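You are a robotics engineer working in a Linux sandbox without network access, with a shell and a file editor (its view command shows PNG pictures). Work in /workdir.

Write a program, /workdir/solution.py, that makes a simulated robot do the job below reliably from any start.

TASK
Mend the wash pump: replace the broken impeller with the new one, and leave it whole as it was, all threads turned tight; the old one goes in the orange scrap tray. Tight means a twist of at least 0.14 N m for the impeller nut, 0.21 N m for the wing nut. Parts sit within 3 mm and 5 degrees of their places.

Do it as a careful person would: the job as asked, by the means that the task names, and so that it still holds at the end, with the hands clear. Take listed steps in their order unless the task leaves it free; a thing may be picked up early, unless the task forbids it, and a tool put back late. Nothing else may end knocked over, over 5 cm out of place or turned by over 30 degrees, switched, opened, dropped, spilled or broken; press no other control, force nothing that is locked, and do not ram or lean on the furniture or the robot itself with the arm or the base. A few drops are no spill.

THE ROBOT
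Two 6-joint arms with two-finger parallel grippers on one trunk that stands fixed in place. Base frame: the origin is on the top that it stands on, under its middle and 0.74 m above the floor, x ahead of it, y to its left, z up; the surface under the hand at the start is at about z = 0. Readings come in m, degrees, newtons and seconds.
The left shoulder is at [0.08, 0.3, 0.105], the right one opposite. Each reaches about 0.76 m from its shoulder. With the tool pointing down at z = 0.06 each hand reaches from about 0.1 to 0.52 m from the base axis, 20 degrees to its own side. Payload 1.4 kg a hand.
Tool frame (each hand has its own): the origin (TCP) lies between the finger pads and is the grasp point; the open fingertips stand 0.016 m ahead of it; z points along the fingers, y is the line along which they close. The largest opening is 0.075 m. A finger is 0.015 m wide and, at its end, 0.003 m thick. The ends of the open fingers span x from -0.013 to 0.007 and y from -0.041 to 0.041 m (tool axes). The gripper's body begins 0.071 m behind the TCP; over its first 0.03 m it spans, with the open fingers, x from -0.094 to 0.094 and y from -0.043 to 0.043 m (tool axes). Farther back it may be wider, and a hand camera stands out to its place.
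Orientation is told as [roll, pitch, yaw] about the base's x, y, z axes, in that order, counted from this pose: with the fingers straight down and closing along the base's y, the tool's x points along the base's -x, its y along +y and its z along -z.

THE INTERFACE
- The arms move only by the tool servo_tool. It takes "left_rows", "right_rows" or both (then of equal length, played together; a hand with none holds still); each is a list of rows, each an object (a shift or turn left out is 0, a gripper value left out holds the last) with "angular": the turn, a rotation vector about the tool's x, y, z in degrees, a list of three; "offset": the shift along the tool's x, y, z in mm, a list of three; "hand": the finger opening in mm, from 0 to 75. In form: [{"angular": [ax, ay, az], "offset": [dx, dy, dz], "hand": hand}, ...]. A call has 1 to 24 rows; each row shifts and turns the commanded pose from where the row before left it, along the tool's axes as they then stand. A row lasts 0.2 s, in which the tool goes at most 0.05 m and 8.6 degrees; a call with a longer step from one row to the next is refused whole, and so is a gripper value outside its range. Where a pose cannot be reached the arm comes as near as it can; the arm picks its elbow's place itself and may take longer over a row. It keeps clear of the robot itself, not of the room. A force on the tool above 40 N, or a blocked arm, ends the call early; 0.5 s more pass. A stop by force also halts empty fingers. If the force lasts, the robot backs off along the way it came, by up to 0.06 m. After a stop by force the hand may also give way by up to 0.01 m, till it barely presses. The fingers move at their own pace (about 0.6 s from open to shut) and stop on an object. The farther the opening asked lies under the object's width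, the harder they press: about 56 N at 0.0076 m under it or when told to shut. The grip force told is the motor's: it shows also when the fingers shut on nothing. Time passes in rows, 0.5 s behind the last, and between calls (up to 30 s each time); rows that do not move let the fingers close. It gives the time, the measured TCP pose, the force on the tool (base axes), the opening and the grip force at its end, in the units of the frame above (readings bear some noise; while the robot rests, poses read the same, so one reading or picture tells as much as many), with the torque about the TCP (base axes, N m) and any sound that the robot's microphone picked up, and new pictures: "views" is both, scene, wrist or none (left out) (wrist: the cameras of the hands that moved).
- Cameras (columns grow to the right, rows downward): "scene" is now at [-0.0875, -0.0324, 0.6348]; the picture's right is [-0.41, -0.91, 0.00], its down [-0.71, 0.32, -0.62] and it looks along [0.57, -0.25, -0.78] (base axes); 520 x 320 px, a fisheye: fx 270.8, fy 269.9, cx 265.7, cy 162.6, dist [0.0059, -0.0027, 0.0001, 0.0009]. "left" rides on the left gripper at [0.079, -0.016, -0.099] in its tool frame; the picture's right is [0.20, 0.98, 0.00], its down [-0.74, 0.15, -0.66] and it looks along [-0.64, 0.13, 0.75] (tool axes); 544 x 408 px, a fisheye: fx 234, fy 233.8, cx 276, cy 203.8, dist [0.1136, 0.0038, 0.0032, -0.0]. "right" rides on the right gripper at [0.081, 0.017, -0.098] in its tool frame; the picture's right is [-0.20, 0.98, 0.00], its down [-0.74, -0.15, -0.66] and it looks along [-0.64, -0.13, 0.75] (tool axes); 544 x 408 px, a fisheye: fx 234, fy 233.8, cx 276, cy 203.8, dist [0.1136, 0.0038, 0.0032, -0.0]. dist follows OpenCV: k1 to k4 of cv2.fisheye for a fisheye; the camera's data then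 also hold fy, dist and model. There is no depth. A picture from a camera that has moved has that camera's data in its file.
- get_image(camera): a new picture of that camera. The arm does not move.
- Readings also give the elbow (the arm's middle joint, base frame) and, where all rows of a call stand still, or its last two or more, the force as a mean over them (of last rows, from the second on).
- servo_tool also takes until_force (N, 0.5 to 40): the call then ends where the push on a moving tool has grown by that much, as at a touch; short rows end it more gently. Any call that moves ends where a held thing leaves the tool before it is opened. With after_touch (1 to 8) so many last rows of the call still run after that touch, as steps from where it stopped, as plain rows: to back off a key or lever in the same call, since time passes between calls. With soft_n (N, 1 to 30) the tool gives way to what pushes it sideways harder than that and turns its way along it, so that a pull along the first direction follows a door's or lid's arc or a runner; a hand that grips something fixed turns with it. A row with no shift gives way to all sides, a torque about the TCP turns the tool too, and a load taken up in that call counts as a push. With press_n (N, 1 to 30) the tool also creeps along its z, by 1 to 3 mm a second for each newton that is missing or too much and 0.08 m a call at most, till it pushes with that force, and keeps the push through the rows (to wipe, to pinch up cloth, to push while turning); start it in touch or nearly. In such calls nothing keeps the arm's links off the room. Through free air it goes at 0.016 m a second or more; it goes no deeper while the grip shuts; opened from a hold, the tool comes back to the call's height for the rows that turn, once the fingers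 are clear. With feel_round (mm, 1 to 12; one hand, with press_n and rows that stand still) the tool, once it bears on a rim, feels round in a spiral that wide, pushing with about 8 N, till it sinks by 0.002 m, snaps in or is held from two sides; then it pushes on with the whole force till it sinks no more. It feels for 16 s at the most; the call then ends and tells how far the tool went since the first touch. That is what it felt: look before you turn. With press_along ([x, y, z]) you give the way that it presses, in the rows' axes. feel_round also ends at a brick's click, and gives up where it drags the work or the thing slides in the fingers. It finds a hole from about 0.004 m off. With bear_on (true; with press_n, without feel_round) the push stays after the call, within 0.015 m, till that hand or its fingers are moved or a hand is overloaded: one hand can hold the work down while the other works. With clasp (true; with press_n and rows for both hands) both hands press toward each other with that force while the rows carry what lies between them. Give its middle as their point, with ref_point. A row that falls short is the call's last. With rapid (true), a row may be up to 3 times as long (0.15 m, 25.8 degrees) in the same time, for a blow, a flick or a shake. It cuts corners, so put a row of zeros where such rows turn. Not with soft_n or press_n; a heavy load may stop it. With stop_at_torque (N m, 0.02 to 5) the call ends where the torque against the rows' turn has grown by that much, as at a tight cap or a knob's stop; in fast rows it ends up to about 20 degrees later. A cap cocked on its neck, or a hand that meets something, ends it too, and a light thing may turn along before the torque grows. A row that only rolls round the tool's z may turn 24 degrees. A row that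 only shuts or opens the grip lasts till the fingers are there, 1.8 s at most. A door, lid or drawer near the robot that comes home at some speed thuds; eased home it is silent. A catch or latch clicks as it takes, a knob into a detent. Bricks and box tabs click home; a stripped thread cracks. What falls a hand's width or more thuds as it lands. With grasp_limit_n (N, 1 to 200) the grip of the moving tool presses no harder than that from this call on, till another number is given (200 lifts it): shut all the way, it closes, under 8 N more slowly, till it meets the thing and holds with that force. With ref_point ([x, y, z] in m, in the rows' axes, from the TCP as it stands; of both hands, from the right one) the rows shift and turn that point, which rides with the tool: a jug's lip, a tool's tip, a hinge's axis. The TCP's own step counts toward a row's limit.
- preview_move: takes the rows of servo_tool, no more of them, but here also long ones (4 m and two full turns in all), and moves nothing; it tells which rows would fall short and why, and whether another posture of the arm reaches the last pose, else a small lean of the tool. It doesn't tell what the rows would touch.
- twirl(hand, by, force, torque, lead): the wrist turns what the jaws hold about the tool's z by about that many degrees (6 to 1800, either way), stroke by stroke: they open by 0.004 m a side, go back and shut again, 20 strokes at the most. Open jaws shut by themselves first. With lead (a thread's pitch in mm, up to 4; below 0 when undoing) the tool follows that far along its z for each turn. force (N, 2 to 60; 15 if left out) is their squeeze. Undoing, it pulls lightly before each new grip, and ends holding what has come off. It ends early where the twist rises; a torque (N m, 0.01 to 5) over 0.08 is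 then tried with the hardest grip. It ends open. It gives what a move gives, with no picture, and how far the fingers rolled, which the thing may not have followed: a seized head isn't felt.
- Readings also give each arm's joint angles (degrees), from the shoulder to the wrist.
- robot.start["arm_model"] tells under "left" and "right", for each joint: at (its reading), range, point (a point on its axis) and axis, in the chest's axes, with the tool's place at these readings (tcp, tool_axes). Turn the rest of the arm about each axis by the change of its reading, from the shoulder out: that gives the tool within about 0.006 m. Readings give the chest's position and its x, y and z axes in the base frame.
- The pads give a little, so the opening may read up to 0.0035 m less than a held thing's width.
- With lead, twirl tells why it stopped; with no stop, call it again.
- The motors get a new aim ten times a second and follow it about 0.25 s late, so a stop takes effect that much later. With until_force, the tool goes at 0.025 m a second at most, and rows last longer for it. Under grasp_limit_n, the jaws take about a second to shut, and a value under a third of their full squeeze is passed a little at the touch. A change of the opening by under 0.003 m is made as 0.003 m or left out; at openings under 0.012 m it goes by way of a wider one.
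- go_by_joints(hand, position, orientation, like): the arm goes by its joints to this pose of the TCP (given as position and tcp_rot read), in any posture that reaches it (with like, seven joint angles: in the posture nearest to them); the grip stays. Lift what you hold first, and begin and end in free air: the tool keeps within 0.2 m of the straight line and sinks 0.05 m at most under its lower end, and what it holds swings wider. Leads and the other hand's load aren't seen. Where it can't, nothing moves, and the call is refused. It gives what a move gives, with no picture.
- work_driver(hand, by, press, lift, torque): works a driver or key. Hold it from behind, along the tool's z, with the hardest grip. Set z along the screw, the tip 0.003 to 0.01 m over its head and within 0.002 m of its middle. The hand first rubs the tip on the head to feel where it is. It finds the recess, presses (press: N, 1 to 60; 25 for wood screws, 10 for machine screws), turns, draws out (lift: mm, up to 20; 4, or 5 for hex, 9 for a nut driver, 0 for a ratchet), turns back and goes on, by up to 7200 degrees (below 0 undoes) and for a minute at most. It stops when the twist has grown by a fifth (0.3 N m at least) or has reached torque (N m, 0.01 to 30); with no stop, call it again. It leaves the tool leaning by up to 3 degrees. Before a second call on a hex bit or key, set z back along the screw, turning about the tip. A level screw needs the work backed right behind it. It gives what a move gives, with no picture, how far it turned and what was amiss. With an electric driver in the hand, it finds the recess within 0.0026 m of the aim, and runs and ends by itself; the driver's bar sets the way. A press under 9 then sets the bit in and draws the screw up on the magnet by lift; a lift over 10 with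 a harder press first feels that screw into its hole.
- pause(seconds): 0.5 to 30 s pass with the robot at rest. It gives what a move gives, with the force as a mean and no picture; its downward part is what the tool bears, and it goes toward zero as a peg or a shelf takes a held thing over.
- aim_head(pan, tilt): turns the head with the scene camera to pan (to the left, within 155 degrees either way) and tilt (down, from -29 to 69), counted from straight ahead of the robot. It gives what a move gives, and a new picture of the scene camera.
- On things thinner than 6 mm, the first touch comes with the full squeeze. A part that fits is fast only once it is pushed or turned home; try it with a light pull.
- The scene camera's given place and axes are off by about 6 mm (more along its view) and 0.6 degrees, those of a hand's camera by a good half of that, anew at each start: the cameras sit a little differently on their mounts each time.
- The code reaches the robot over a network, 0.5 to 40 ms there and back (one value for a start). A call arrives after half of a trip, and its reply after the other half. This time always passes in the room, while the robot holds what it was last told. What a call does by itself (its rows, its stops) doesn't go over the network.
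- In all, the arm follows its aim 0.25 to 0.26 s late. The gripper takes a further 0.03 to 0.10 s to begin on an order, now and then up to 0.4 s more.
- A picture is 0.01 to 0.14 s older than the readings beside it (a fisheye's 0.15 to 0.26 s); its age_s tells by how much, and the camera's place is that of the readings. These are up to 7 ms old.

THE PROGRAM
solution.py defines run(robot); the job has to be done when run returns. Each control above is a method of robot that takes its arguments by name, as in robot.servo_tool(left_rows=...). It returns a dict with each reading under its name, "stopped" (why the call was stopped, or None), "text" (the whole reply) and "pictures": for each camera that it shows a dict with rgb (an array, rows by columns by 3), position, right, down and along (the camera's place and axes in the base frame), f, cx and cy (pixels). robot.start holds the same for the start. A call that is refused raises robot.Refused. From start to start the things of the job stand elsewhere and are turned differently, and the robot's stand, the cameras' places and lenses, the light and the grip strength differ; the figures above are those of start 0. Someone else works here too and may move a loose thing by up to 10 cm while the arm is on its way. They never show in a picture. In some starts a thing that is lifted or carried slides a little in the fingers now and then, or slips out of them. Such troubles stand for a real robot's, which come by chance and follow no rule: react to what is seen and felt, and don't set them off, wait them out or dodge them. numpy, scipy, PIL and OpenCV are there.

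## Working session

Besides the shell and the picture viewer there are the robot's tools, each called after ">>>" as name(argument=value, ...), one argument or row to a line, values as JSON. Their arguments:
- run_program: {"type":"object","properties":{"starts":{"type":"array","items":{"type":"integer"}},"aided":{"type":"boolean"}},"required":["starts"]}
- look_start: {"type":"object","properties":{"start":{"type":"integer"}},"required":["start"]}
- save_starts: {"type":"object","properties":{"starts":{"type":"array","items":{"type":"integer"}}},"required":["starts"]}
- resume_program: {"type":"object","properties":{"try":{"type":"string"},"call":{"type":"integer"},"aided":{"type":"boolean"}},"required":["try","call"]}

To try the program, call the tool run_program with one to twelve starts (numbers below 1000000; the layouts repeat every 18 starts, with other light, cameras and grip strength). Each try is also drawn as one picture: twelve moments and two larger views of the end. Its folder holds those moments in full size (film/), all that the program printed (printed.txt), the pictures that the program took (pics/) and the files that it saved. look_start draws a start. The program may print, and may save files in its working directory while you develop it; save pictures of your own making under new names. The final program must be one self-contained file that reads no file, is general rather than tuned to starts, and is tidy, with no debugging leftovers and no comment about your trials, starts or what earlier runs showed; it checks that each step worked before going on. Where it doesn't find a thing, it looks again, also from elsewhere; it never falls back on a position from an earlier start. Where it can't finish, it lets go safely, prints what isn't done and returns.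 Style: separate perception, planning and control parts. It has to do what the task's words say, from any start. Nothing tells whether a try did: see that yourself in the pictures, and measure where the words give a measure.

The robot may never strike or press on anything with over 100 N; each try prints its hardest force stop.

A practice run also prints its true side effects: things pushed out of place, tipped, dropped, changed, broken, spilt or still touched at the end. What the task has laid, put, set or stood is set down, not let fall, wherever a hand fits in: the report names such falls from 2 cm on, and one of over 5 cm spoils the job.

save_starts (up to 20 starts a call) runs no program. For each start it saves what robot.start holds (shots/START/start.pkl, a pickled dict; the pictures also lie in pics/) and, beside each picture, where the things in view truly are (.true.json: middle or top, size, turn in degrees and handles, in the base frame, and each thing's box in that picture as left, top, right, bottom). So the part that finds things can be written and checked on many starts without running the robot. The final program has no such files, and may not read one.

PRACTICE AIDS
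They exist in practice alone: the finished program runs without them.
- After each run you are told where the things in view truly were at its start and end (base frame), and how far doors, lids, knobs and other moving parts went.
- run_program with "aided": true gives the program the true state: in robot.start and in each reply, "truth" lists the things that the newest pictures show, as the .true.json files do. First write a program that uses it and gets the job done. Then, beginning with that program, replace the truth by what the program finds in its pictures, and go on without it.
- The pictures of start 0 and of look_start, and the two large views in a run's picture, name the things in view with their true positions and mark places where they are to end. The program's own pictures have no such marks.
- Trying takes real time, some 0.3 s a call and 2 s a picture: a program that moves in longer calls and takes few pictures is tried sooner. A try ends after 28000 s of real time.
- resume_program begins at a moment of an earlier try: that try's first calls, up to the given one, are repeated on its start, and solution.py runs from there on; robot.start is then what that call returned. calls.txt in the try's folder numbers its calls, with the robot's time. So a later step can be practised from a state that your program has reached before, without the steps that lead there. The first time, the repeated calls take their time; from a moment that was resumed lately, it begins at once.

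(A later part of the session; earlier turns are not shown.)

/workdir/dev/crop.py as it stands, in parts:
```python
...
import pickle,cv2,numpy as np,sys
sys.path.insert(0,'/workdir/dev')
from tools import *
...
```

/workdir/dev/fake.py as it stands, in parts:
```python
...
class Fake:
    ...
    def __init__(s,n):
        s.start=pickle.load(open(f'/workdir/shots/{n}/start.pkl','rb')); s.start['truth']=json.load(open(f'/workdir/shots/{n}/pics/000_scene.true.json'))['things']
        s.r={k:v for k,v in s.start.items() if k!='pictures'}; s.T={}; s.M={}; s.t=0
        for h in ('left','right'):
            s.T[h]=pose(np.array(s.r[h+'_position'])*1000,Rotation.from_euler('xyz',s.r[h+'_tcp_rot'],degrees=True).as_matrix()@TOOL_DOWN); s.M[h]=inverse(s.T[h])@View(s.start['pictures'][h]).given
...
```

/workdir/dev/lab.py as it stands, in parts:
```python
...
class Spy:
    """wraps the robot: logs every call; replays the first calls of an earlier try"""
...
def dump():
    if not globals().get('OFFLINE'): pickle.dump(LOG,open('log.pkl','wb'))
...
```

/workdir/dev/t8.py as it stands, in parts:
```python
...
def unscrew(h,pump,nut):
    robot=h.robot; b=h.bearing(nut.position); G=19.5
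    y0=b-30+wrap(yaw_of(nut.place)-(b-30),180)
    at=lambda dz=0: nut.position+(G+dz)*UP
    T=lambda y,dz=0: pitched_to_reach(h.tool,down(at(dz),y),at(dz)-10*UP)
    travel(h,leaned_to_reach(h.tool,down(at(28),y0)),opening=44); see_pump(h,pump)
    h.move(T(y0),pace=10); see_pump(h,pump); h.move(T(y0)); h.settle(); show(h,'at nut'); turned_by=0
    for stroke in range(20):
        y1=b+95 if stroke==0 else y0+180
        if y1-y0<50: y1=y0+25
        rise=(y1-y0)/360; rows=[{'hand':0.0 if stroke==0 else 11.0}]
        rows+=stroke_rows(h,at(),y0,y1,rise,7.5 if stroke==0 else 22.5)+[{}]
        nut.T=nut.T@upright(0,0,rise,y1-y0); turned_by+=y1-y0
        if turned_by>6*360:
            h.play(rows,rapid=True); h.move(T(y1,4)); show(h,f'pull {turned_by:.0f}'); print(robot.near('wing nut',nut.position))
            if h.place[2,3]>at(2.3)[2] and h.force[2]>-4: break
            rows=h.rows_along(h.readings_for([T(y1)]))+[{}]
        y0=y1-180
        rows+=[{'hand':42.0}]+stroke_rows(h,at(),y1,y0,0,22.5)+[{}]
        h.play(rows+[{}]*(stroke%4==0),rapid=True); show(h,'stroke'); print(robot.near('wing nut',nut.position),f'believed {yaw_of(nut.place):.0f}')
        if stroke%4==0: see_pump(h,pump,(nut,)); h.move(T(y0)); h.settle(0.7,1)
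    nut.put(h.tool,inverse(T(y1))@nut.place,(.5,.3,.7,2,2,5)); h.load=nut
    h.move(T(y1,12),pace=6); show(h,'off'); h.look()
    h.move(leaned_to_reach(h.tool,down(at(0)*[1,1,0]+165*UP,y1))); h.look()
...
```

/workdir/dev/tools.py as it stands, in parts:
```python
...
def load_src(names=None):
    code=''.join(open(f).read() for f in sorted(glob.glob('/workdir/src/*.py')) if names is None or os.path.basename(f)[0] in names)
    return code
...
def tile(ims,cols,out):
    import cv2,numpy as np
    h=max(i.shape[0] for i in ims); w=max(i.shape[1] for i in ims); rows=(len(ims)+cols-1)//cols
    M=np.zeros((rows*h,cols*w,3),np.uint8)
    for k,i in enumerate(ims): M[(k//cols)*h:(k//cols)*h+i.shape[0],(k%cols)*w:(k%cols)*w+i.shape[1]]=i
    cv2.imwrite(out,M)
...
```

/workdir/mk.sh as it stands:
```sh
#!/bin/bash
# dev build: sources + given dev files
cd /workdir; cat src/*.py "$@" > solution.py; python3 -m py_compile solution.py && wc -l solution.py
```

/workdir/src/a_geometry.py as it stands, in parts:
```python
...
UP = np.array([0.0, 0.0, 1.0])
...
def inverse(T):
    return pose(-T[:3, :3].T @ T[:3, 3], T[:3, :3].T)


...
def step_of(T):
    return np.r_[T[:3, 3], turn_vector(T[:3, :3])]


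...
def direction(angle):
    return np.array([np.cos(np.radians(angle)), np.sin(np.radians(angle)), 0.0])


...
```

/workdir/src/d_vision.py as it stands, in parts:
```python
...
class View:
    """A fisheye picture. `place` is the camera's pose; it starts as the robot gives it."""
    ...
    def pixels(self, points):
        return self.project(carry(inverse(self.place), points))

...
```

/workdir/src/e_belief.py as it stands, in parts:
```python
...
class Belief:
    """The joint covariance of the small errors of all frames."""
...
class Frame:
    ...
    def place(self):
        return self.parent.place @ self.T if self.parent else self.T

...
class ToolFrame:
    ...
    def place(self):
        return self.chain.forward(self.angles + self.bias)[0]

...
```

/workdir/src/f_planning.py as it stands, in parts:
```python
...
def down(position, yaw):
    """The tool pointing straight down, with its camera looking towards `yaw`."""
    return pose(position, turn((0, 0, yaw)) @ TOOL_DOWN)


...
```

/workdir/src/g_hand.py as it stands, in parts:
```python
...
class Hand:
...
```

```bash
cd /workdir && cat > /tmp/c.py <<'E'
import pickle,cv2,numpy as np,sys
sys.path.insert(0,'/workdir/dev')
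from tools import *
exec(load_src('abcd'))
ims=[]
for s,ns in [(0,[53,58,64,66,109,115,117]),(1,[53,58,60,113,118,120]),(5,[53,60,62,119,124,126,164,169,171])]:
    L=pickle.load(open(f'/workdir/runs/007_start{s}/log.pkl','rb'))
    for n in ns:
        for c,p in L[n]['r'].get('pictures',{}).items():
            v=View(p); W=[np.array(t['centre'])*1000 for t in L[n]['r']['truth'] if t['name']=='wing nut']
            w=min(W,key=lambda w:np.linalg.norm(w-v.place[:3,3])); cc=np.round(v.pixels(w)).astype(int); h=36
            im=p['rgb'][cc[1]-h:cc[1]+h,cc[0]-h:cc[0]+h,::-1]; im=cv2.resize((255*(im/255)**.7).astype(np.uint8),None,fx=4.4,fy=4.4,interpolation=cv2.INTER_CUBIC)
            cv2.putText(im,f'{s} {n}{c[0]}',(5,20),0,.7,(0,255,255),2); ims.append(im)
tile(ims,6,'/workdir/v/a.png')
E
python3 /tmp/c.py
```

```text
Traceback (most recent call last):
  File "/tmp/c.py", line 12, in <module>
    im=p['rgb'][cc[1]-h:cc[1]+h,cc[0]-h:cc[0]+h,::-1]; im=cv2.resize((255*(im/255)**.7).astype(np.uint8),None,fx=4.4,fy=4.4,interpolation=cv2.INTER_CUBIC)
                                                          ~~~~~~~~~~^^^^^^^^^^^^^^^^^^^^^^^^^^^^^^^^^^^^^^^^^^^^^^^^^^^^^^^^^^^^^^^^^^^^^^^^^^^^^^^^^^^^^^
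cv2.error: OpenCV(4.12.0) /io/opencv/modules/imgproc/src/resize.cpp:4208: error: (-215:Assertion failed) !ssize.empty() in function 'resize'
```

View /workdir/v/a.png

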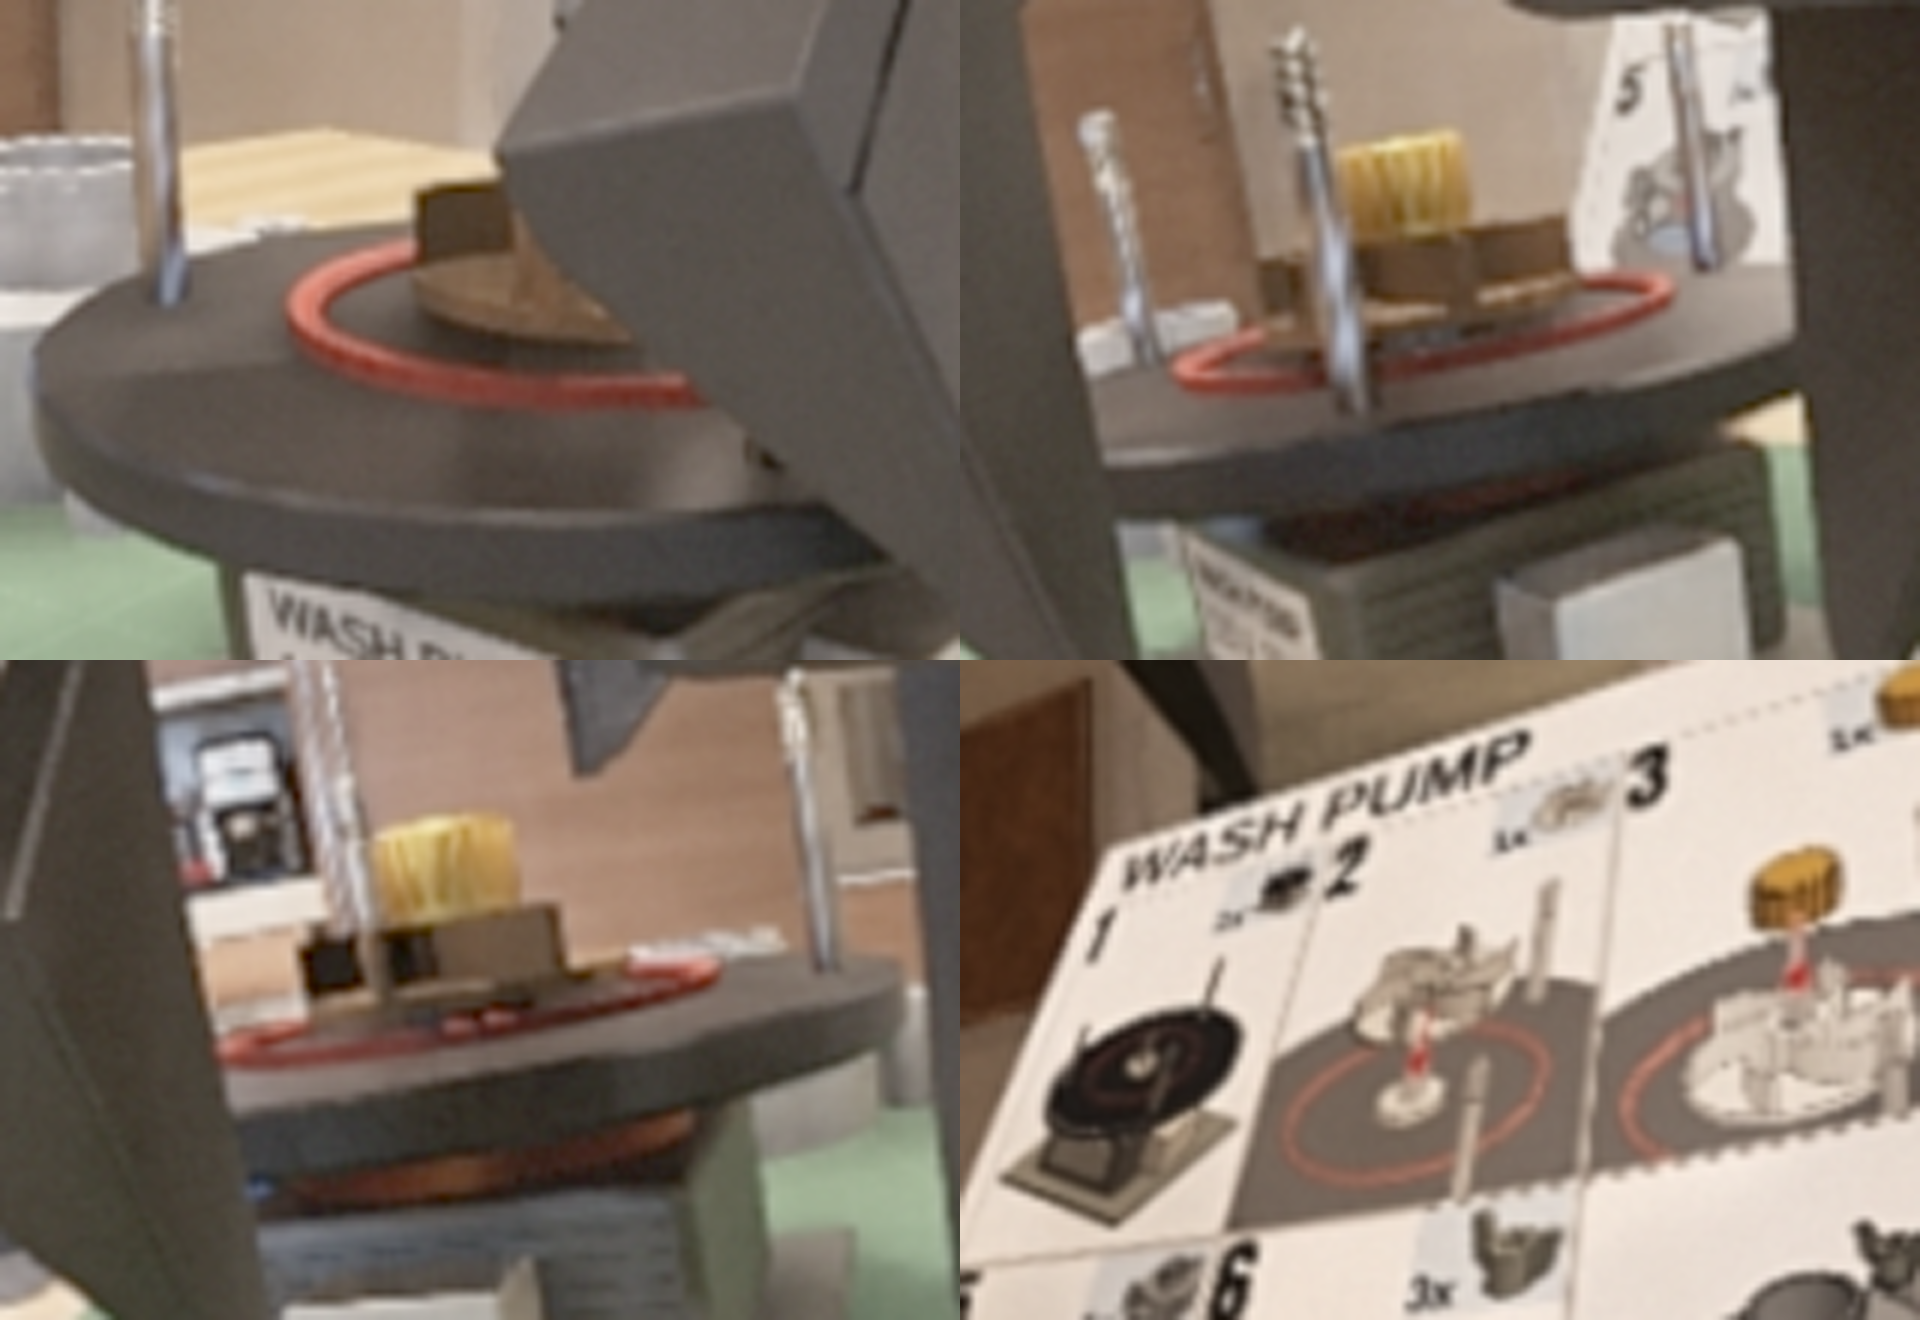

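```bash
cd /workdir && sed -i 's/w=min(W,key=lambda w:np.linalg.norm(w-v.place\[:3,3\]))/w=min(W,key=lambda w:np.linalg.norm(v.pixels(w)-[272,170]))/' /tmp/c.py && python3 /tmp/c.py
```

```text
(no output)
```

View /workdir/v/a.png

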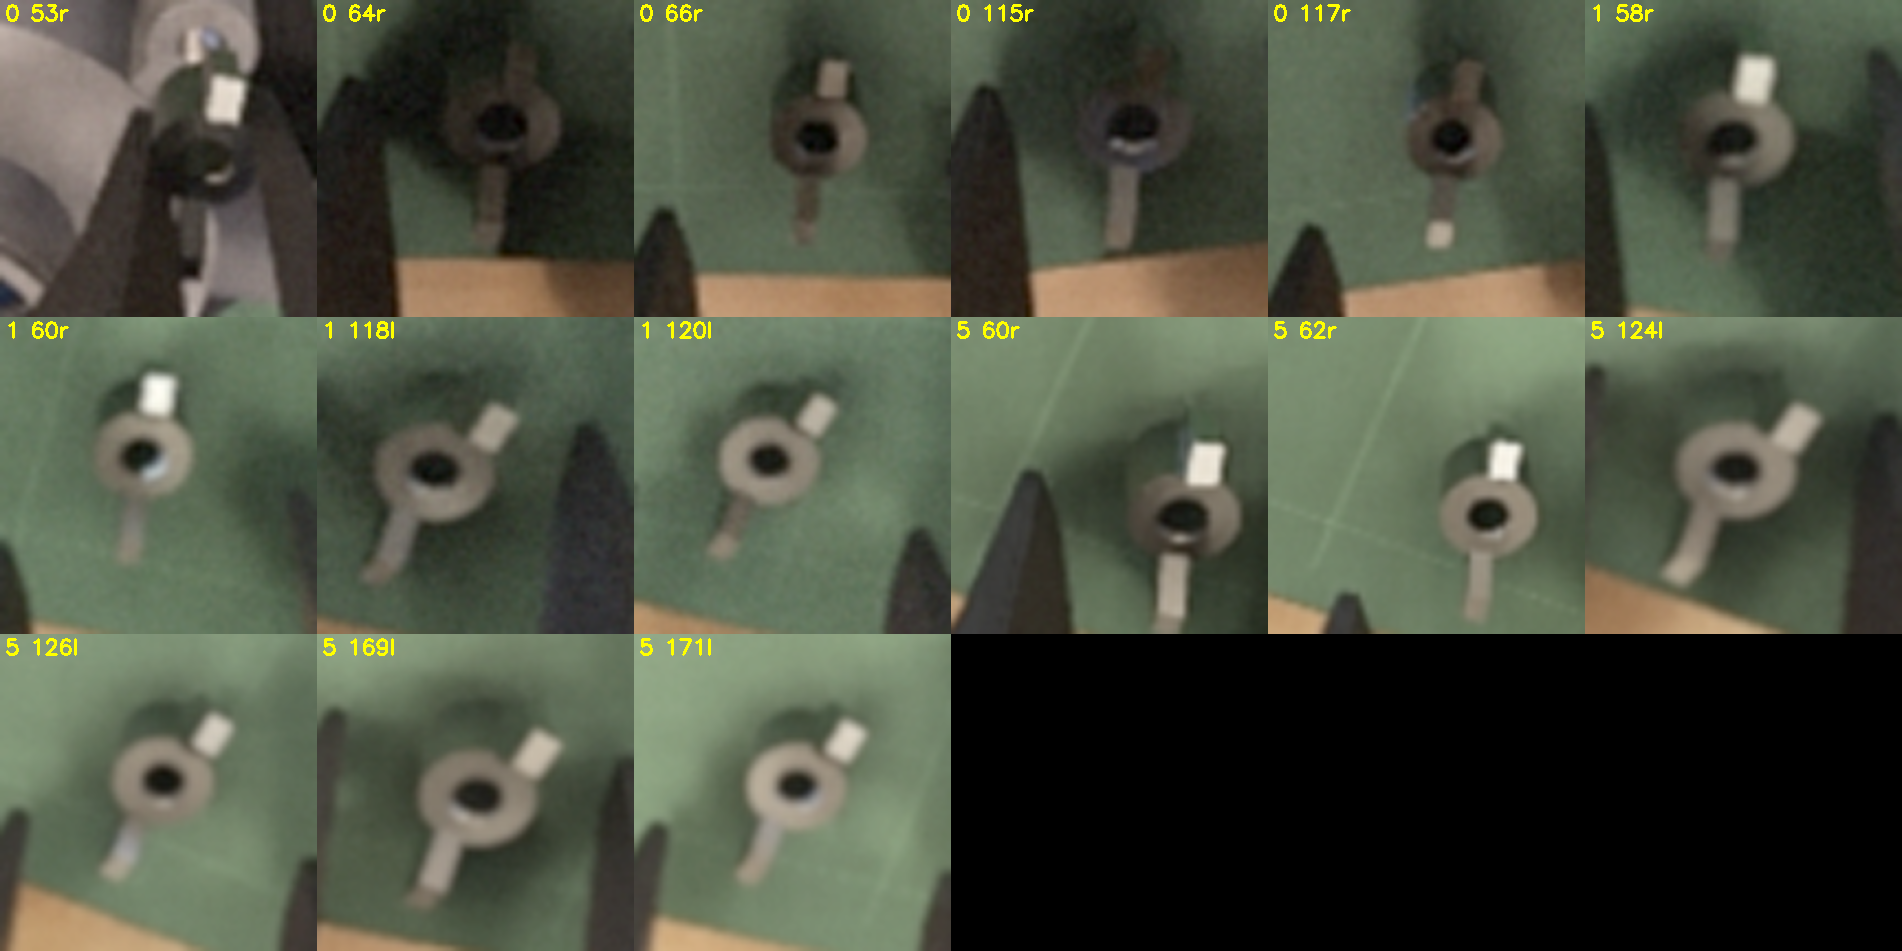

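```bash
cd /workdir && python3 - <<'E'
import json,numpy as np,pickle
for s in range(18):
    T={t['name']:t for t in json.load(open(f'shots/{s}/pics/000_scene.true.json'))['things']}
    st=pickle.load(open(f'shots/{s}/start.pkl','rb'))
    g=lambda n:np.array(T[n]['centre'])*1000 if n in T else np.full(3,np.nan)
    p,i,t=g('wash pump motor'),g('new impeller'),g('orange scrap tray')
    print(s,p[:2],'imp',i.round(),'rR %.0f rL %.0f dP %.0f dT %.0f'%(np.hypot(i[0]-60,i[1]+300),np.hypot(i[0]-60,i[1]-300),np.hypot(*(i-p)[:2]),np.hypot(*(i-t)[:2])),'tray',t[:2].round(),T.get('orange scrap tray',{}).get('yaw'),'rR %.0f'%np.hypot(t[0]-60,t[1]+300),st['head pan, tilt'])
E
python3 - <<'E'
import pickle
L=pickle.load(open('/workdir/runs/008_start5/log.pkl','rb'))
for n in (251,252,253,275,276): print(n,L[n]['name'],{k:v for k,v in L[n]['r'].items() if 'joint' in k or 'position' in k and 'chest' not in k or 'rot' in k})
E
```

```text
0 [ 260. -100.] imp [ 222. -261.   15.] rR 167 rL 584 dP 165 dT 125 tray [ 229. -386.] 171.0 rR 190 [-24.1, 51.3]
1 [260.   0.] imp [ 136. -203.   15.] rR 123 rL 509 dP 238 dT 156 tray [ 250. -310.] -90.0 rR 190 [0.8, 68.8]
2 [260.   0.] imp [ 289. -155.   15.] rR 271 rL 509 dP 158 dT 160 tray [ 250. -310.] -90.0 rR 190 [-31.4, 54.5]
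3 [260.   0.] imp [ 140. -174.   15.] rR 149 rL 481 dP 211 dT 154 tray [ 269. -258.] 36.0 rR 213 [5.0, 57.2]
4 [260.   0.] imp [132. -69.  15.] rR 242 rL 376 dP 145 dT 268 tray [ 250. -310.] -90.0 rR 190 [13.6, 66.0]
5 [260.  50.] imp [ 254. -142.   15.] rR 250 rL 483 dP 192 dT 118 tray [ 250. -260.] -90.0 rR 194 [-23.1, 68.8]
6 [260.   0.] imp [ 103. -129.   11.] rR 176 rL 431 dP 203 dT 193 tray [ 246. -258.] -8.0 rR 191 [17.0, 68.8]
7 [260.   0.] imp [ 244. -212.   15.] rR 204 rL 544 dP 213 dT 98 tray [ 250. -310.] -90.0 rR 190 [-23.8, 67.6]
8 [260.   0.] imp [ 236. -201.   15.] rR 202 rL 531 dP 202 dT 110 tray [ 250. -310.] -90.0 rR 190 [-6.8, 62.9]
9 [260.   0.] imp [ 195. -141.   15.] rR 209 rL 461 dP 155 dT 178 tray [ 250. -310.] -90.0 rR 190 [7.8, 41.0]
10 [260.   0.] imp [ 160. -152.   15.] rR 179 rL 463 dP 182 dT 182 tray [ 250. -310.] -90.0 rR 190 [-10.9, 48.1]
11 [260.   0.] imp [ 175. -125.   15.] rR 209 rL 440 dP 151 dT 160 tray [ 261. -260.] -34.0 rR 205 [-13.5, 58.6]
12 [ 260. -100.] imp [ 180. -237.   15.] rR 136 rL 550 dP 159 dT 165 tray [ 217. -398.] -97.0 rR 185 [-23.8, 49.8]
13 [260. -50.] imp [ 228. -179.   15.] rR 207 rL 508 dP 133 dT 182 tray [ 250. -360.] -90.0 rR 199 [-23.7, 44.8]
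14 [260.   0.] imp [113. -94.  12.] rR 213 rL 398 dP 174 dT 256 tray [ 250. -310.] -90.0 rR 190 [7.0, 58.3]
15 [260.  50.] imp [138. -25.  15.] rR 286 rL 334 dP 143 dT 199 tray [ 206. -212.] -86.0 rR 170 [-28.4, 68.8]
16 [260.  50.] imp [ 277. -107.   15.] rR 290 rL 461 dP 158 dT 155 tray [ 250. -260.] -90.0 rR 194 [-16.2, 68.8]
17 [260.   0.] imp [ 245. -137.   15.] rR 247 rL 475 dP 138 dT 173 tray [ 250. -310.] -90.0 rR 190 [-30.5, 50.1]
251 servo_tool {'left_position': [0.1886, 0.2593, 0.0767], 'left_tcp_rot': [1.7, -3.8, -53.1], 'left_joint angles': [25.9, -26.1, 0.0, 135.1, 66.9, 89.7, -27.2], 'right_position': [0.3038, -0.3649, 0.1534], 'right_tcp_rot': [0.7, -1.6, 0.0], 'right_joint angles': [-13.4, 4.0, 0.0, 93.8, 80.8, 88.9, -13.4], "left joints allow a turn about the tool's z of": [90.0, 0.0]}
252 get_image {}
253 servo_tool {'left_position': [0.1907, 0.2612, 0.0773], 'left_tcp_rot': [2.9, -3.5, -53.2], 'left_joint angles': [26.1, -26.1, 0.0, 135.0, 66.7, 91.0, -27.0], 'right_position': [0.3036, -0.3651, 0.1535], 'right_tcp_rot': [0.7, -1.6, 0.0], 'right_joint angles': [-13.4, 4.0, 0.0, 93.8, 80.9, 89.0, -13.4], "left joints allow a turn about the tool's z of": [80.0, 0.0]}
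275 servo_tool {'left_position': [0.2949, 0.3809, 0.1496], 'left_tcp_rot': [0.2, 2.8, -2.7], 'left_joint angles': [-15.2, 6.4, 0.0, 92.8, 83.4, 91.0, -17.9], 'right_position': [0.3035, -0.3652, 0.1535], 'right_tcp_rot': [0.7, -1.6, 0.0], 'right_joint angles': [-13.4, 4.0, 0.0, 93.8, 80.8, 89.0, -13.4], "left joints allow a turn about the tool's z of": [100.0, -140.0]}
276 servo_tool {'left_position': [0.2952, 0.381, 0.1496], 'left_tcp_rot': [0.2, 2.7, -2.7], 'left_joint angles': [-15.2, 6.4, 0.0, 92.8, 83.3, 91.0, -17.8], 'right_position': [0.2054, -0.0664, 0.082], 'right_tcp_rot': [-16.1, -25.1, 18.7], 'right_joint angles': [68.8, 3.5, 0.0, 111.5, 61.7, 119.3, 52.8], "right joints allow a turn about the tool's z of": [60.0, -180.0]}
```

View /workdir/runs/008_start5/film.png

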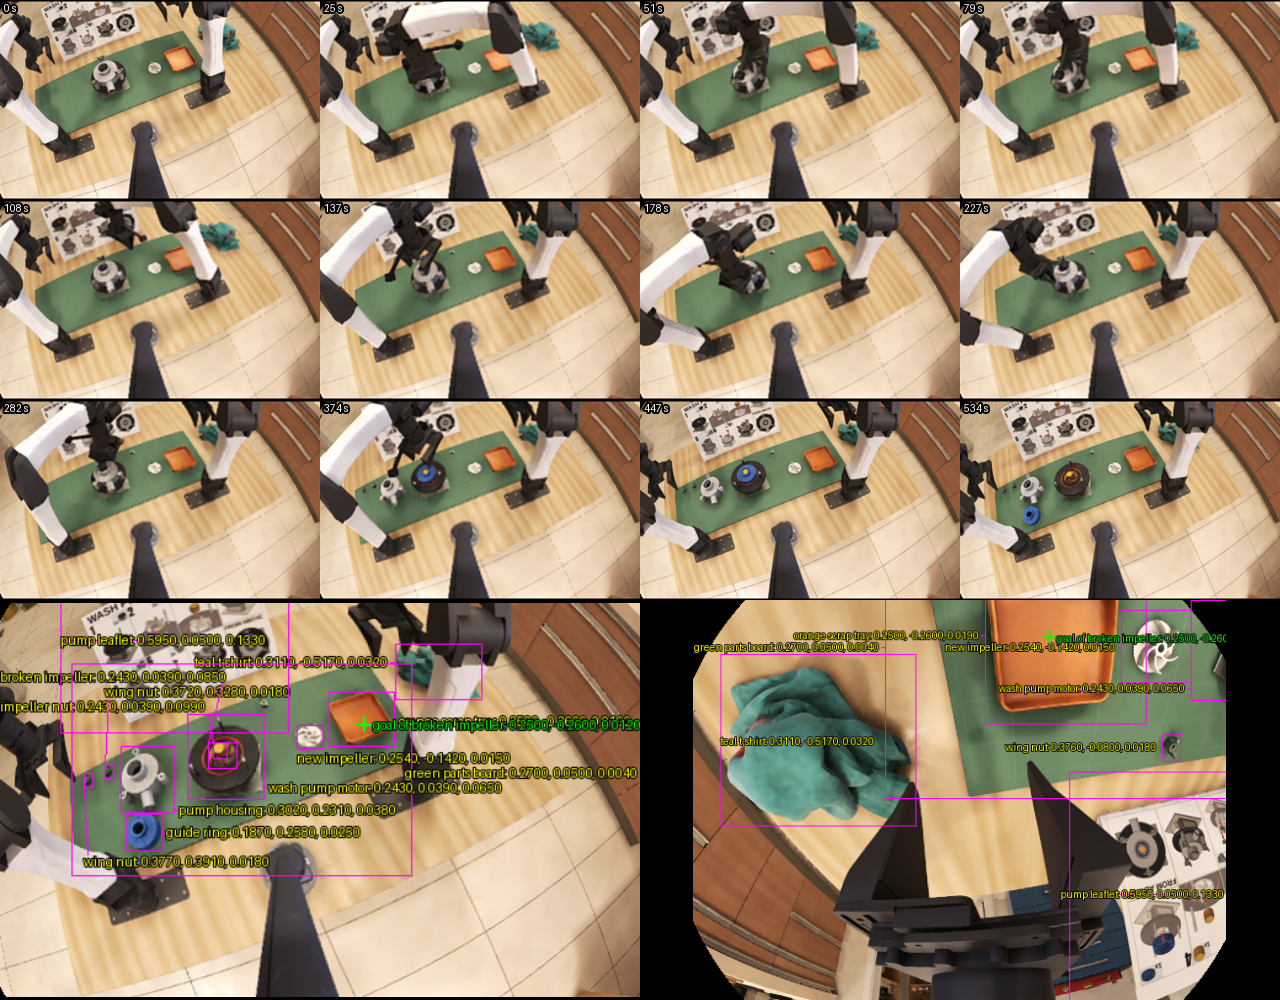

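```bash
cd /workdir && python3 - <<'E'
import pickle,json
L=pickle.load(open('/workdir/runs/008_start5/log.pkl','rb'))
for e in L[268:]:
    print(e['n'],e['name'],list(e['kw'])[:1],e['r'].get('t'),[(t['centre'],t['yaw']) for t in e['r'].get('truth',[]) if t['name']=='wash pump motor'],e['r'].get('right_position'),e['r'].get('right_tcp_rot'),e['r'].get('right_wrist_force'))
for s in (6,14,4):
    print([t for t in json.load(open(f'shots/{s}/pics/000_scene.true.json'))['things'] if t['name']=='new impeller'])
E
sed -n 1,3p runs/008_start5/calls.txt | cut -c1-300; tail -3 runs/008_start5/printed.txt | cut -c1-300; ls runs/008_start5
```

```text
268 get_image ['camera'] None [([0.26, 0.05, 0.065], -90.0)] None None None
269 servo_tool ['left_rows'] 504.7 [([0.26, 0.05, 0.065], -90.0)] [0.3035, -0.3653, 0.1535] [0.7, -1.6, 0.0] [0.8, 0.1, -0.3]
270 get_image ['camera'] None [([0.26, 0.05, 0.065], -90.0)] None None None
271 servo_tool ['left_rows'] 510.5 [([0.26, 0.05, 0.065], -90.0)] [0.3035, -0.3653, 0.1535] [0.7, -1.6, 0.0] [0.1, 0.3, 0.8]
272 servo_tool ['left_rows'] 515.8 [([0.26, 0.05, 0.065], -90.0)] [0.3035, -0.3653, 0.1535] [0.7, -1.6, 0.0] [-0.3, 0.7, -0.1]
273 servo_tool ['left_rows'] 516.7 [([0.26, 0.05, 0.065], -90.0)] [0.3035, -0.3653, 0.1535] [0.7, -1.6, 0.0] [0.3, 0.2, 0.0]
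274 get_image ['camera'] None [([0.26, 0.05, 0.065], -90.0)] None None None
275 servo_tool ['left_rows'] 520.5 [([0.26, 0.05, 0.065], -90.0)] [0.3035, -0.3652, 0.1535] [0.7, -1.6, 0.0] [-0.4, -0.6, 0.2]
276 servo_tool ['right_rows'] 524.7 [([0.255, 0.046, 0.065], -96.0)] [0.2054, -0.0664, 0.082] [-16.1, -25.1, 18.7] [1.0, -3.6, 3.0]
277 servo_tool ['right_rows'] 525.6 [([0.255, 0.046, 0.065], -96.0)] [0.2056, -0.0665, 0.0823] [-16.0, -25.1, 18.8] [3.0, -2.0, 2.0]
278 get_image ['camera'] None [([0.255, 0.046, 0.065], -96.0)] None None None
279 servo_tool ['right_rows'] 527.8 [([0.243, 0.039, 0.065], -106.0)] [0.166, -0.0388, 0.0665] [5.9, -31.5, 48.7] [0.2, 1.2, 0.6]
280 get_image ['camera'] None [([0.243, 0.039, 0.065], -106.0)] None None None
281 servo_tool ['right_rows'] 530.3 [([0.243, 0.039, 0.065], -106.0)] [0.2568, -0.0676, 0.06] [2.5, -34.4, 90.6] [-1.2, -0.9, -0.1]
282 get_image ['camera'] None [([0.243, 0.039, 0.065], -106.0)] None None None
283 servo_tool ['right_rows'] 533.9 [([0.243, 0.039, 0.065], -106.0)] [0.3123, -0.3549, 0.1308] [3.7, 0.4, 1.9] [-1.3, 0.5, -1.8]
[{'name': 'new impeller', 'centre': [0.103, -0.129, 0.011], 'size': [0.054, 0.054, 0.013], 'yaw': -145.0, 'tilt': 10, 'foot_top_z': [-0.002, 0.024], 'box': [340, 184, 363, 206]}]
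[{'name': 'new impeller', 'centre': [0.113, -0.094, 0.012], 'size': [0.054, 0.054, 0.013], 'yaw': 128.0, 'tilt': 12, 'foot_top_z': [-0.002, 0.027], 'box': [308, 221, 332, 245]}]
[{'name': 'new impeller', 'centre': [0.132, -0.069, 0.015], 'size': [0.054, 0.054, 0.013], 'yaw': -125.0, 'tilt': 0, 'foot_top_z': [0.008, 0.021], 'box': [312, 175, 335, 198]}]
1 1.8 s servo_tool
2 3.3 s servo_tool
3 3.3 s get_image
   ! 281 stops so far: 2, the hardest at 55 N
   route 1 0.08
   ! 283 stops so far: 2, the hardest at 55 N
calls.txt
film
film.png
log.pkl
pics
printed.txt
solution.py
```

```bash
cd /workdir && cat > dev/t9.py <<'E'
def run(robot):
    robot=Spy(robot); B=Belief(); R=Hand(robot,'right',B); h=R
    try:
        for pan,tilt in [(0,62),(-40,56),(40,56),(-60,50)]: robot.aim_head(pan=pan,tilt=tilt)
        if robot.start['head pan, tilt'][1]>60 and abs(robot.start['head pan, tilt'][0])<3:
          base=h.chain.points[0]*[1,1,0]
          for z in (25,65,110):
            for yaw in (0,30,60,90,120,-45,-90):
                b=45; Ts=[down(base+260*direction(b)+z*UP,b+yaw/2)]+[down(base+r*direction(b)+z*UP,b+yaw) for r in range(190,60,-6)]
                rows=[]; A=h.reading
                for T in Ts:
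                    s=step_of(inverse(A)@T); rows.append({'offset':s[:3].tolist(),'angular':s[3:].tolist()}); A=T
                r=robot.robot.preview_move(right_rows=rows); print(z,yaw,r['text'][:330].replace('\n',' | '),[k for k in r])
    finally: dump()
E
./mk.sh dev/lab.py dev/t9.py
```

```text
1015 solution.py
```

>>> run_program(
  starts=[1,6,12,14,15,3],
  aided=true,
)

```text
start 1: the program ran to its end; ended at 7 s after 25 calls; force stops 0; side effects: none; picture: runs/010_start1/film.png
truly, at the start (base frame, m): new impeller middle [0.136, -0.203, 0.015], turned -54.0 degrees; guide ring middle [0.26, 0.0, 0.091], turned -90.0 degrees; pump housing middle [0.253, 0.0, 0.104], turned -90.0 degrees; wing nut middle [0.32, 0.0, 0.12], turned -90.0 degrees; wing nut middle [0.226, 0.049, 0.12], turned -90.0 degrees; wing nut middle [0.226, -0.049, 0.12], turned -90.0 degrees; scrap top [0.25, -0.31, 0.012], turned -90.0 degrees; orange scrap tray middle [0.25, -0.31, 0.019], turned -90.0 degrees; teal t-shirt middle [0.311, -0.567, 0.032], its own corners (two of the hem, then the upper outer ends) [[0.315, -0.646, 0.001], [0.307, -0.574, 0.001], [0.409, -0.518, 0.001], [0.234, -0.622, 0.001]], the middle of its top edge [0.333, -0.483, 0.005], 21% lying open; wash pump motor middle [0.26, 0.0, 0.065], turned -90.0 degrees; green parts board middle [0.27, 0.0, 0.004], turned -90.0 degrees; pump leaflet middle [0.595, 0.0, 0.133], turned -90.0 degrees
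truly, at the end (base frame, m): new impeller middle [0.136, -0.203, 0.015], turned -54.0 degrees; guide ring middle [0.26, 0.0, 0.091], turned -90.0 degrees; pump housing middle [0.253, 0.0, 0.104], turned -90.0 degrees; wing nut middle [0.32, 0.0, 0.12], turned -90.0 degrees; wing nut middle [0.226, 0.049, 0.12], turned -90.0 degrees; wing nut middle [0.226, -0.049, 0.12], turned -90.0 degrees; scrap top [0.25, -0.31, 0.012], turned -90.0 degrees; orange scrap tray middle [0.25, -0.31, 0.019], turned -90.0 degrees; teal t-shirt middle [0.311, -0.567, 0.032], its own corners (two of the hem, then the upper outer ends) [[0.315, -0.646, 0.001], [0.307, -0.574, 0.001], [0.409, -0.518, 0.001], [0.234, -0.622, 0.001]], the middle of its top edge [0.333, -0.483, 0.005], 21% lying open; wash pump motor middle [0.26, 0.0, 0.065], turned -90.0 degrees; green parts board middle [0.27, 0.0, 0.004], turned -90.0 degrees; pump leaflet middle [0.595, 0.0, 0.133], turned -90.0 degrees
 ['stopped', 'text', 'right hand would fall short', 'truth', 'pictures']
65 -45 right hand would fall short: row 18, 19, 20, 21, 22, 23 (row 18: the arm would meet the robot's body; short by 0.007 m and 0.0 degrees; no clear posture reaches the last pose from here) ['stopped', 'text', 'right hand would fall short', 'truth', 'pictures']
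65 -90 right hand would fall short: row 13, 14, 15, 16, 17, 18, 19, 20, 21, 22, 23 (row 13: the arm would meet the robot's body; short by 0.004 m and 0.0 degrees; no clear posture reaches the last pose from here) ['stopped', 'text', 'right hand would fall short', 'truth', 'pictures']
110 0 right hand would fall short: row 19, 20, 21, 22, 23 (row 19: the arm would meet the robot's body; short by 0.008 m and 0.0 degrees; no clear posture reaches the last pose from here) ['stopped', 'text', 'right hand would fall short', 'truth', 'pictures']
110 30 right hand would fall short: row 20, 21, 22, 23 (row 20: the arm would meet the robot's body; short by 0.006 m and 0.0 degrees; no clear posture reaches the last pose from here) ['stopped', 'text', 'right hand would fall short', 'truth', 'pictures']
110 60 right hand would fall short: row 17, 18, 19, 20, 21, 22, 23 (row 17: the arm would meet the robot's body; short by 0.007 m and 0.0 degrees; no clear posture reaches the last pose from here) ['stopped', 'text', 'right hand would fall short', 'truth', 'pictures']
110 90 right hand would fall short: row 16, 17, 18, 19, 20, 21, 22, 23 (row 16: the arm would meet the robot's body; short by 0.004 m and 0.0 degrees; no clear posture reaches the last pose from here) ['stopped', 'text', 'right hand would fall short', 'truth', 'pictures']
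110 120 right hand would fall short: row 15, 16, 17, 18, 19, 20, 21, 22, 23 (row 15: the arm would meet the robot's body; short by 0.007 m and 0.0 degrees; no clear posture reaches the last pose from here) ['stopped', 'text', 'right hand would fall short', 'truth', 'pictures']
110 -45 right hand would fall short: row 18, 19, 20, 21, 22, 23 (row 18: the arm would meet the robot's body; short by 0.004 m and 0.0 degrees; no clear posture reaches the last pose from here) ['stopped', 'text', 'right hand would fall short', 'truth', 'pictures']
110 -90 right hand would fall short: row 16, 17, 18, 19, 20, 21, 22, 23 (row 16: the arm would meet the robot's body; short by 0.005 m and 0.0 degrees; no clear posture reaches the last pose from here) ['stopped', 'text', 'right hand would fall short', 'truth', 'pictures']

start 6: the program ran to its end; ended at 7 s after 4 calls; force stops 0; side effects: none; picture: runs/010_start6/film.png
truly, at the start (base frame, m): new impeller middle [0.103, -0.129, 0.011], turned -145.0 degrees; guide ring middle [0.26, 0.0, 0.091], turned -90.0 degrees; pump housing middle [0.253, 0.0, 0.104], turned -90.0 degrees; wing nut middle [0.32, 0.0, 0.12], turned -90.0 degrees; wing nut middle [0.226, 0.049, 0.12], turned -90.0 degrees; wing nut middle [0.226, -0.049, 0.12], turned -90.0 degrees; scrap top [0.246, -0.258, 0.012], turned -8.0 degrees; orange scrap tray middle [0.246, -0.258, 0.019], turned -8.0 degrees; teal t-shirt middle [0.311, -0.567, 0.032], its own corners (two of the hem, then the upper outer ends) [[0.315, -0.646, 0.001], [0.307, -0.574, 0.001], [0.409, -0.518, 0.001], [0.234, -0.622, 0.001]], the middle of its top edge [0.333, -0.483, 0.005], 21% lying open; wash pump motor middle [0.26, 0.0, 0.065], turned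 -90.0 degrees; green parts board middle [0.27, 0.0, 0.004], turned -90.0 degrees; pump leaflet middle [0.595, 0.0, 0.133], turned -90.0 degrees
truly, at the end (base frame, m): new impeller middle [0.103, -0.129, 0.011], turned -145.0 degrees; guide ring middle [0.26, 0.0, 0.091], turned -90.0 degrees; pump housing middle [0.253, 0.0, 0.104], turned -90.0 degrees; wing nut middle [0.32, 0.0, 0.12], turned -90.0 degrees; wing nut middle [0.226, 0.049, 0.12], turned -90.0 degrees; wing nut middle [0.226, -0.049, 0.12], turned -90.0 degrees; scrap top [0.246, -0.258, 0.012], turned -8.0 degrees; orange scrap tray middle [0.246, -0.258, 0.019], turned -8.0 degrees; teal t-shirt middle [0.311, -0.567, 0.032], its own corners (two of the hem, then the upper outer ends) [[0.315, -0.646, 0.001], [0.307, -0.574, 0.001], [0.409, -0.518, 0.001], [0.234, -0.622, 0.001]], the middle of its top edge [0.333, -0.483, 0.005], 21% lying open; wash pump motor middle [0.26, 0.0, 0.065], turned -90.0 degrees; green parts board middle [0.27, 0.0, 0.004], turned -90.0 degrees; pump leaflet middle [0.595, 0.0, 0.133], turned -90.0 degrees

start 12: the program ran to its end; ended at 7 s after 4 calls; force stops 0; side effects: none; picture: runs/010_start12/film.png
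truly, at the start (base frame, m): new impeller middle [0.18, -0.237, 0.015], turned -119.0 degrees; pump housing middle [0.253, -0.1, 0.104], turned -90.0 degrees; wing nut middle [0.32, -0.1, 0.12], turned -90.0 degrees; wing nut middle [0.226, -0.051, 0.12], turned -90.0 degrees; wing nut middle [0.226, -0.149, 0.12], turned -90.0 degrees; scrap top [0.217, -0.398, 0.012], turned -97.0 degrees; orange scrap tray middle [0.217, -0.398, 0.019], turned -97.0 degrees; wash pump motor middle [0.26, -0.1, 0.065], turned -90.0 degrees; green parts board middle [0.27, -0.1, 0.004], turned -90.0 degrees; pump leaflet middle [0.595, -0.1, 0.133], turned -90.0 degrees; teal t-shirt middle [0.311, -0.667, 0.032], its own corners (two of the hem, then the upper outer ends) [[0.315, -0.746, 0.001], [0.307, -0.674, 0.001], [0.409, -0.618, 0.001], [0.234, -0.722, 0.001]], the middle of its top edge [0.333, -0.583, 0.005], 21% lying open
truly, at the end (base frame, m): new impeller middle [0.18, -0.237, 0.015], turned -119.0 degrees; guide ring middle [0.26, -0.1, 0.091], turned -90.0 degrees; pump housing middle [0.253, -0.1, 0.104], turned -90.0 degrees; wing nut middle [0.32, -0.1, 0.12], turned -90.0 degrees; wing nut middle [0.226, -0.051, 0.12], turned -90.0 degrees; wing nut middle [0.226, -0.149, 0.12], turned -90.0 degrees; scrap top [0.217, -0.398, 0.012], turned -97.0 degrees; orange scrap tray middle [0.217, -0.398, 0.019], turned -97.0 degrees; wash pump motor middle [0.26, -0.1, 0.065], turned -90.0 degrees; green parts board middle [0.27, -0.1, 0.004], turned -90.0 degrees; pump leaflet middle [0.595, -0.1, 0.133], turned -90.0 degrees; teal t-shirt middle [0.311, -0.667, 0.032], its own corners (two of the hem, then the upper outer ends) [[0.315, -0.746, 0.001], [0.307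, -0.674, 0.001], [0.409, -0.618, 0.001], [0.234, -0.722, 0.001]], the middle of its top edge [0.333, -0.583, 0.005], 21% lying open

start 14: the program ran to its end; ended at 7 s after 4 calls; force stops 0; side effects: none; picture: runs/010_start14/film.png
truly, at the start (base frame, m): new impeller middle [0.113, -0.094, 0.012], turned 128.0 degrees; guide ring middle [0.26, 0.0, 0.091], turned -90.0 degrees; pump housing middle [0.253, 0.0, 0.104], turned -90.0 degrees; wing nut middle [0.32, 0.0, 0.12], turned -90.0 degrees; wing nut middle [0.226, 0.049, 0.12], turned -90.0 degrees; wing nut middle [0.226, -0.049, 0.12], turned -90.0 degrees; scrap top [0.25, -0.31, 0.012], turned -90.0 degrees; orange scrap tray middle [0.25, -0.31, 0.019], turned -90.0 degrees; teal t-shirt middle [0.311, -0.567, 0.032], its own corners (two of the hem, then the upper outer ends) [[0.315, -0.646, 0.001], [0.307, -0.574, 0.001], [0.409, -0.518, 0.001], [0.234, -0.622, 0.001]], the middle of its top edge [0.333, -0.483, 0.005], 21% lying open; pump leaflet middle [0.596, 0.021, 0.133], turned -91.0 degrees; wash pump motor middle [0.26, 0.0, 0.065], turned -90.0 degrees; green parts board middle [0.27, 0.0, 0.004], turned -90.0 degrees
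truly, at the end (base frame, m): new impeller middle [0.113, -0.094, 0.012], turned 128.0 degrees; guide ring middle [0.26, 0.0, 0.091], turned -90.0 degrees; pump housing middle [0.253, 0.0, 0.104], turned -90.0 degrees; wing nut middle [0.32, 0.0, 0.12], turned -90.0 degrees; wing nut middle [0.226, 0.049, 0.12], turned -90.0 degrees; wing nut middle [0.226, -0.049, 0.12], turned -90.0 degrees; scrap top [0.25, -0.31, 0.012], turned -90.0 degrees; orange scrap tray middle [0.25, -0.31, 0.019], turned -90.0 degrees; teal t-shirt middle [0.311, -0.567, 0.032], its own corners (two of the hem, then the upper outer ends) [[0.315, -0.646, 0.001], [0.307, -0.574, 0.001], [0.409, -0.518, 0.001], [0.234, -0.622, 0.001]], the middle of its top edge [0.333, -0.483, 0.005], 21% lying open; pump leaflet middle [0.596, 0.021, 0.133], turned -91.0 degrees; wash pump motor middle [0.26, 0.0, 0.065], turned -90.0 degrees; green parts board middle [0.27, 0.0, 0.004], turned -90.0 degrees

start 15: the program ran to its end; ended at 7 s after 4 calls; force stops 0; side effects: none; picture: runs/010_start15/film.png
truly, at the start (base frame, m): new impeller middle [0.138, -0.025, 0.015], turned 31.0 degrees; guide ring middle [0.26, 0.05, 0.091], turned -90.0 degrees; pump housing middle [0.253, 0.05, 0.104], turned -90.0 degrees; wing nut middle [0.32, 0.05, 0.12], turned -90.0 degrees; wing nut middle [0.226, 0.099, 0.12], turned -90.0 degrees; wing nut middle [0.226, 0.001, 0.12], turned -90.0 degrees; scrap top [0.206, -0.212, 0.012], turned -86.0 degrees; orange scrap tray middle [0.206, -0.212, 0.019], turned -86.0 degrees; teal t-shirt middle [0.311, -0.517, 0.032], its own corners (two of the hem, then the upper outer ends) [[0.315, -0.596, 0.001], [0.307, -0.524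, 0.001], [0.409, -0.468, 0.001], [0.234, -0.572, 0.001]], the middle of its top edge [0.333, -0.433, 0.005], 21% lying open; wash pump motor middle [0.26, 0.05, 0.065], turned -90.0 degrees; green parts board middle [0.27, 0.05, 0.004], turned -90.0 degrees; pump leaflet middle [0.595, 0.043, 0.133], turned -87.0 degrees
truly, at the end (base frame, m): new impeller middle [0.138, -0.025, 0.015], turned 31.0 degrees; guide ring middle [0.26, 0.05, 0.091], turned -90.0 degrees; pump housing middle [0.253, 0.05, 0.104], turned -90.0 degrees; wing nut middle [0.32, 0.05, 0.12], turned -90.0 degrees; wing nut middle [0.226, 0.099, 0.12], turned -90.0 degrees; wing nut middle [0.226, 0.001, 0.12], turned -90.0 degrees; scrap top [0.206, -0.212, 0.012], turned -86.0 degrees; orange scrap tray middle [0.206, -0.212, 0.019], turned -86.0 degrees; teal t-shirt middle [0.311, -0.517, 0.032], its own corners (two of the hem, then the upper outer ends) [[0.315, -0.596, 0.001], [0.307, -0.524, 0.001], [0.409, -0.468, 0.001], [0.234, -0.572, 0.001]], the middle of its top edge [0.333, -0.433, 0.005], 21% lying open; wash pump motor middle [0.26, 0.05, 0.065], turned -90.0 degrees; green parts board middle [0.27, 0.05, 0.004], turned -90.0 degrees; pump leaflet middle [0.595, 0.043, 0.133], turned -87.0 degrees

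start 3: the program ran to its end; ended at 7 s after 4 calls; force stops 0; side effects: none; picture: runs/010_start3/film.png
truly, at the start (base frame, m): new impeller middle [0.14, -0.174, 0.015], turned 14.0 degrees; guide ring middle [0.26, 0.0, 0.091], turned -90.0 degrees; pump housing middle [0.253, 0.0, 0.104], turned -90.0 degrees; wing nut middle [0.32, 0.0, 0.12], turned -90.0 degrees; wing nut middle [0.226, 0.049, 0.12], turned -90.0 degrees; wing nut middle [0.226, -0.049, 0.12], turned -90.0 degrees; scrap top [0.269, -0.258, 0.012], turned 36.0 degrees; orange scrap tray middle [0.269, -0.258, 0.019], turned 36.0 degrees; teal t-shirt middle [0.311, -0.567, 0.032], its own corners (two of the hem, then the upper outer ends) [[0.315, -0.646, 0.001], [0.307, -0.574, 0.001], [0.409, -0.518, 0.001], [0.234, -0.622, 0.001]], the middle of its top edge [0.333, -0.483, 0.005], 21% lying open; wash pump motor middle [0.26, 0.0, 0.065], turned -90.0 degrees; green parts board middle [0.27, 0.0, 0.004], turned -90.0 degrees; pump leaflet middle [0.603, 0.003, 0.133], turned -90.0 degrees
truly, at the end (base frame, m): new impeller middle [0.14, -0.174, 0.015], turned 14.0 degrees; guide ring middle [0.26, 0.0, 0.091], turned -90.0 degrees; pump housing middle [0.253, 0.0, 0.104], turned -90.0 degrees; wing nut middle [0.32, 0.0, 0.12], turned -90.0 degrees; wing nut middle [0.226, 0.049, 0.12], turned -90.0 degrees; wing nut middle [0.226, -0.049, 0.12], turned -90.0 degrees; scrap top [0.269, -0.258, 0.012], turned 36.0 degrees; orange scrap tray middle [0.269, -0.258, 0.019], turned 36.0 degrees; teal t-shirt middle [0.311, -0.567, 0.032], its own corners (two of the hem, then the upper outer ends) [[0.315, -0.646, 0.001], [0.307, -0.574, 0.001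], [0.409, -0.518, 0.001], [0.234, -0.622, 0.001]], the middle of its top edge [0.333, -0.483, 0.005], 21% lying open; wash pump motor middle [0.26, 0.0, 0.065], turned -90.0 degrees; green parts board middle [0.27, 0.0, 0.004], turned -90.0 degrees; pump leaflet middle [0.603, 0.003, 0.133], turned -90.0 degrees
```

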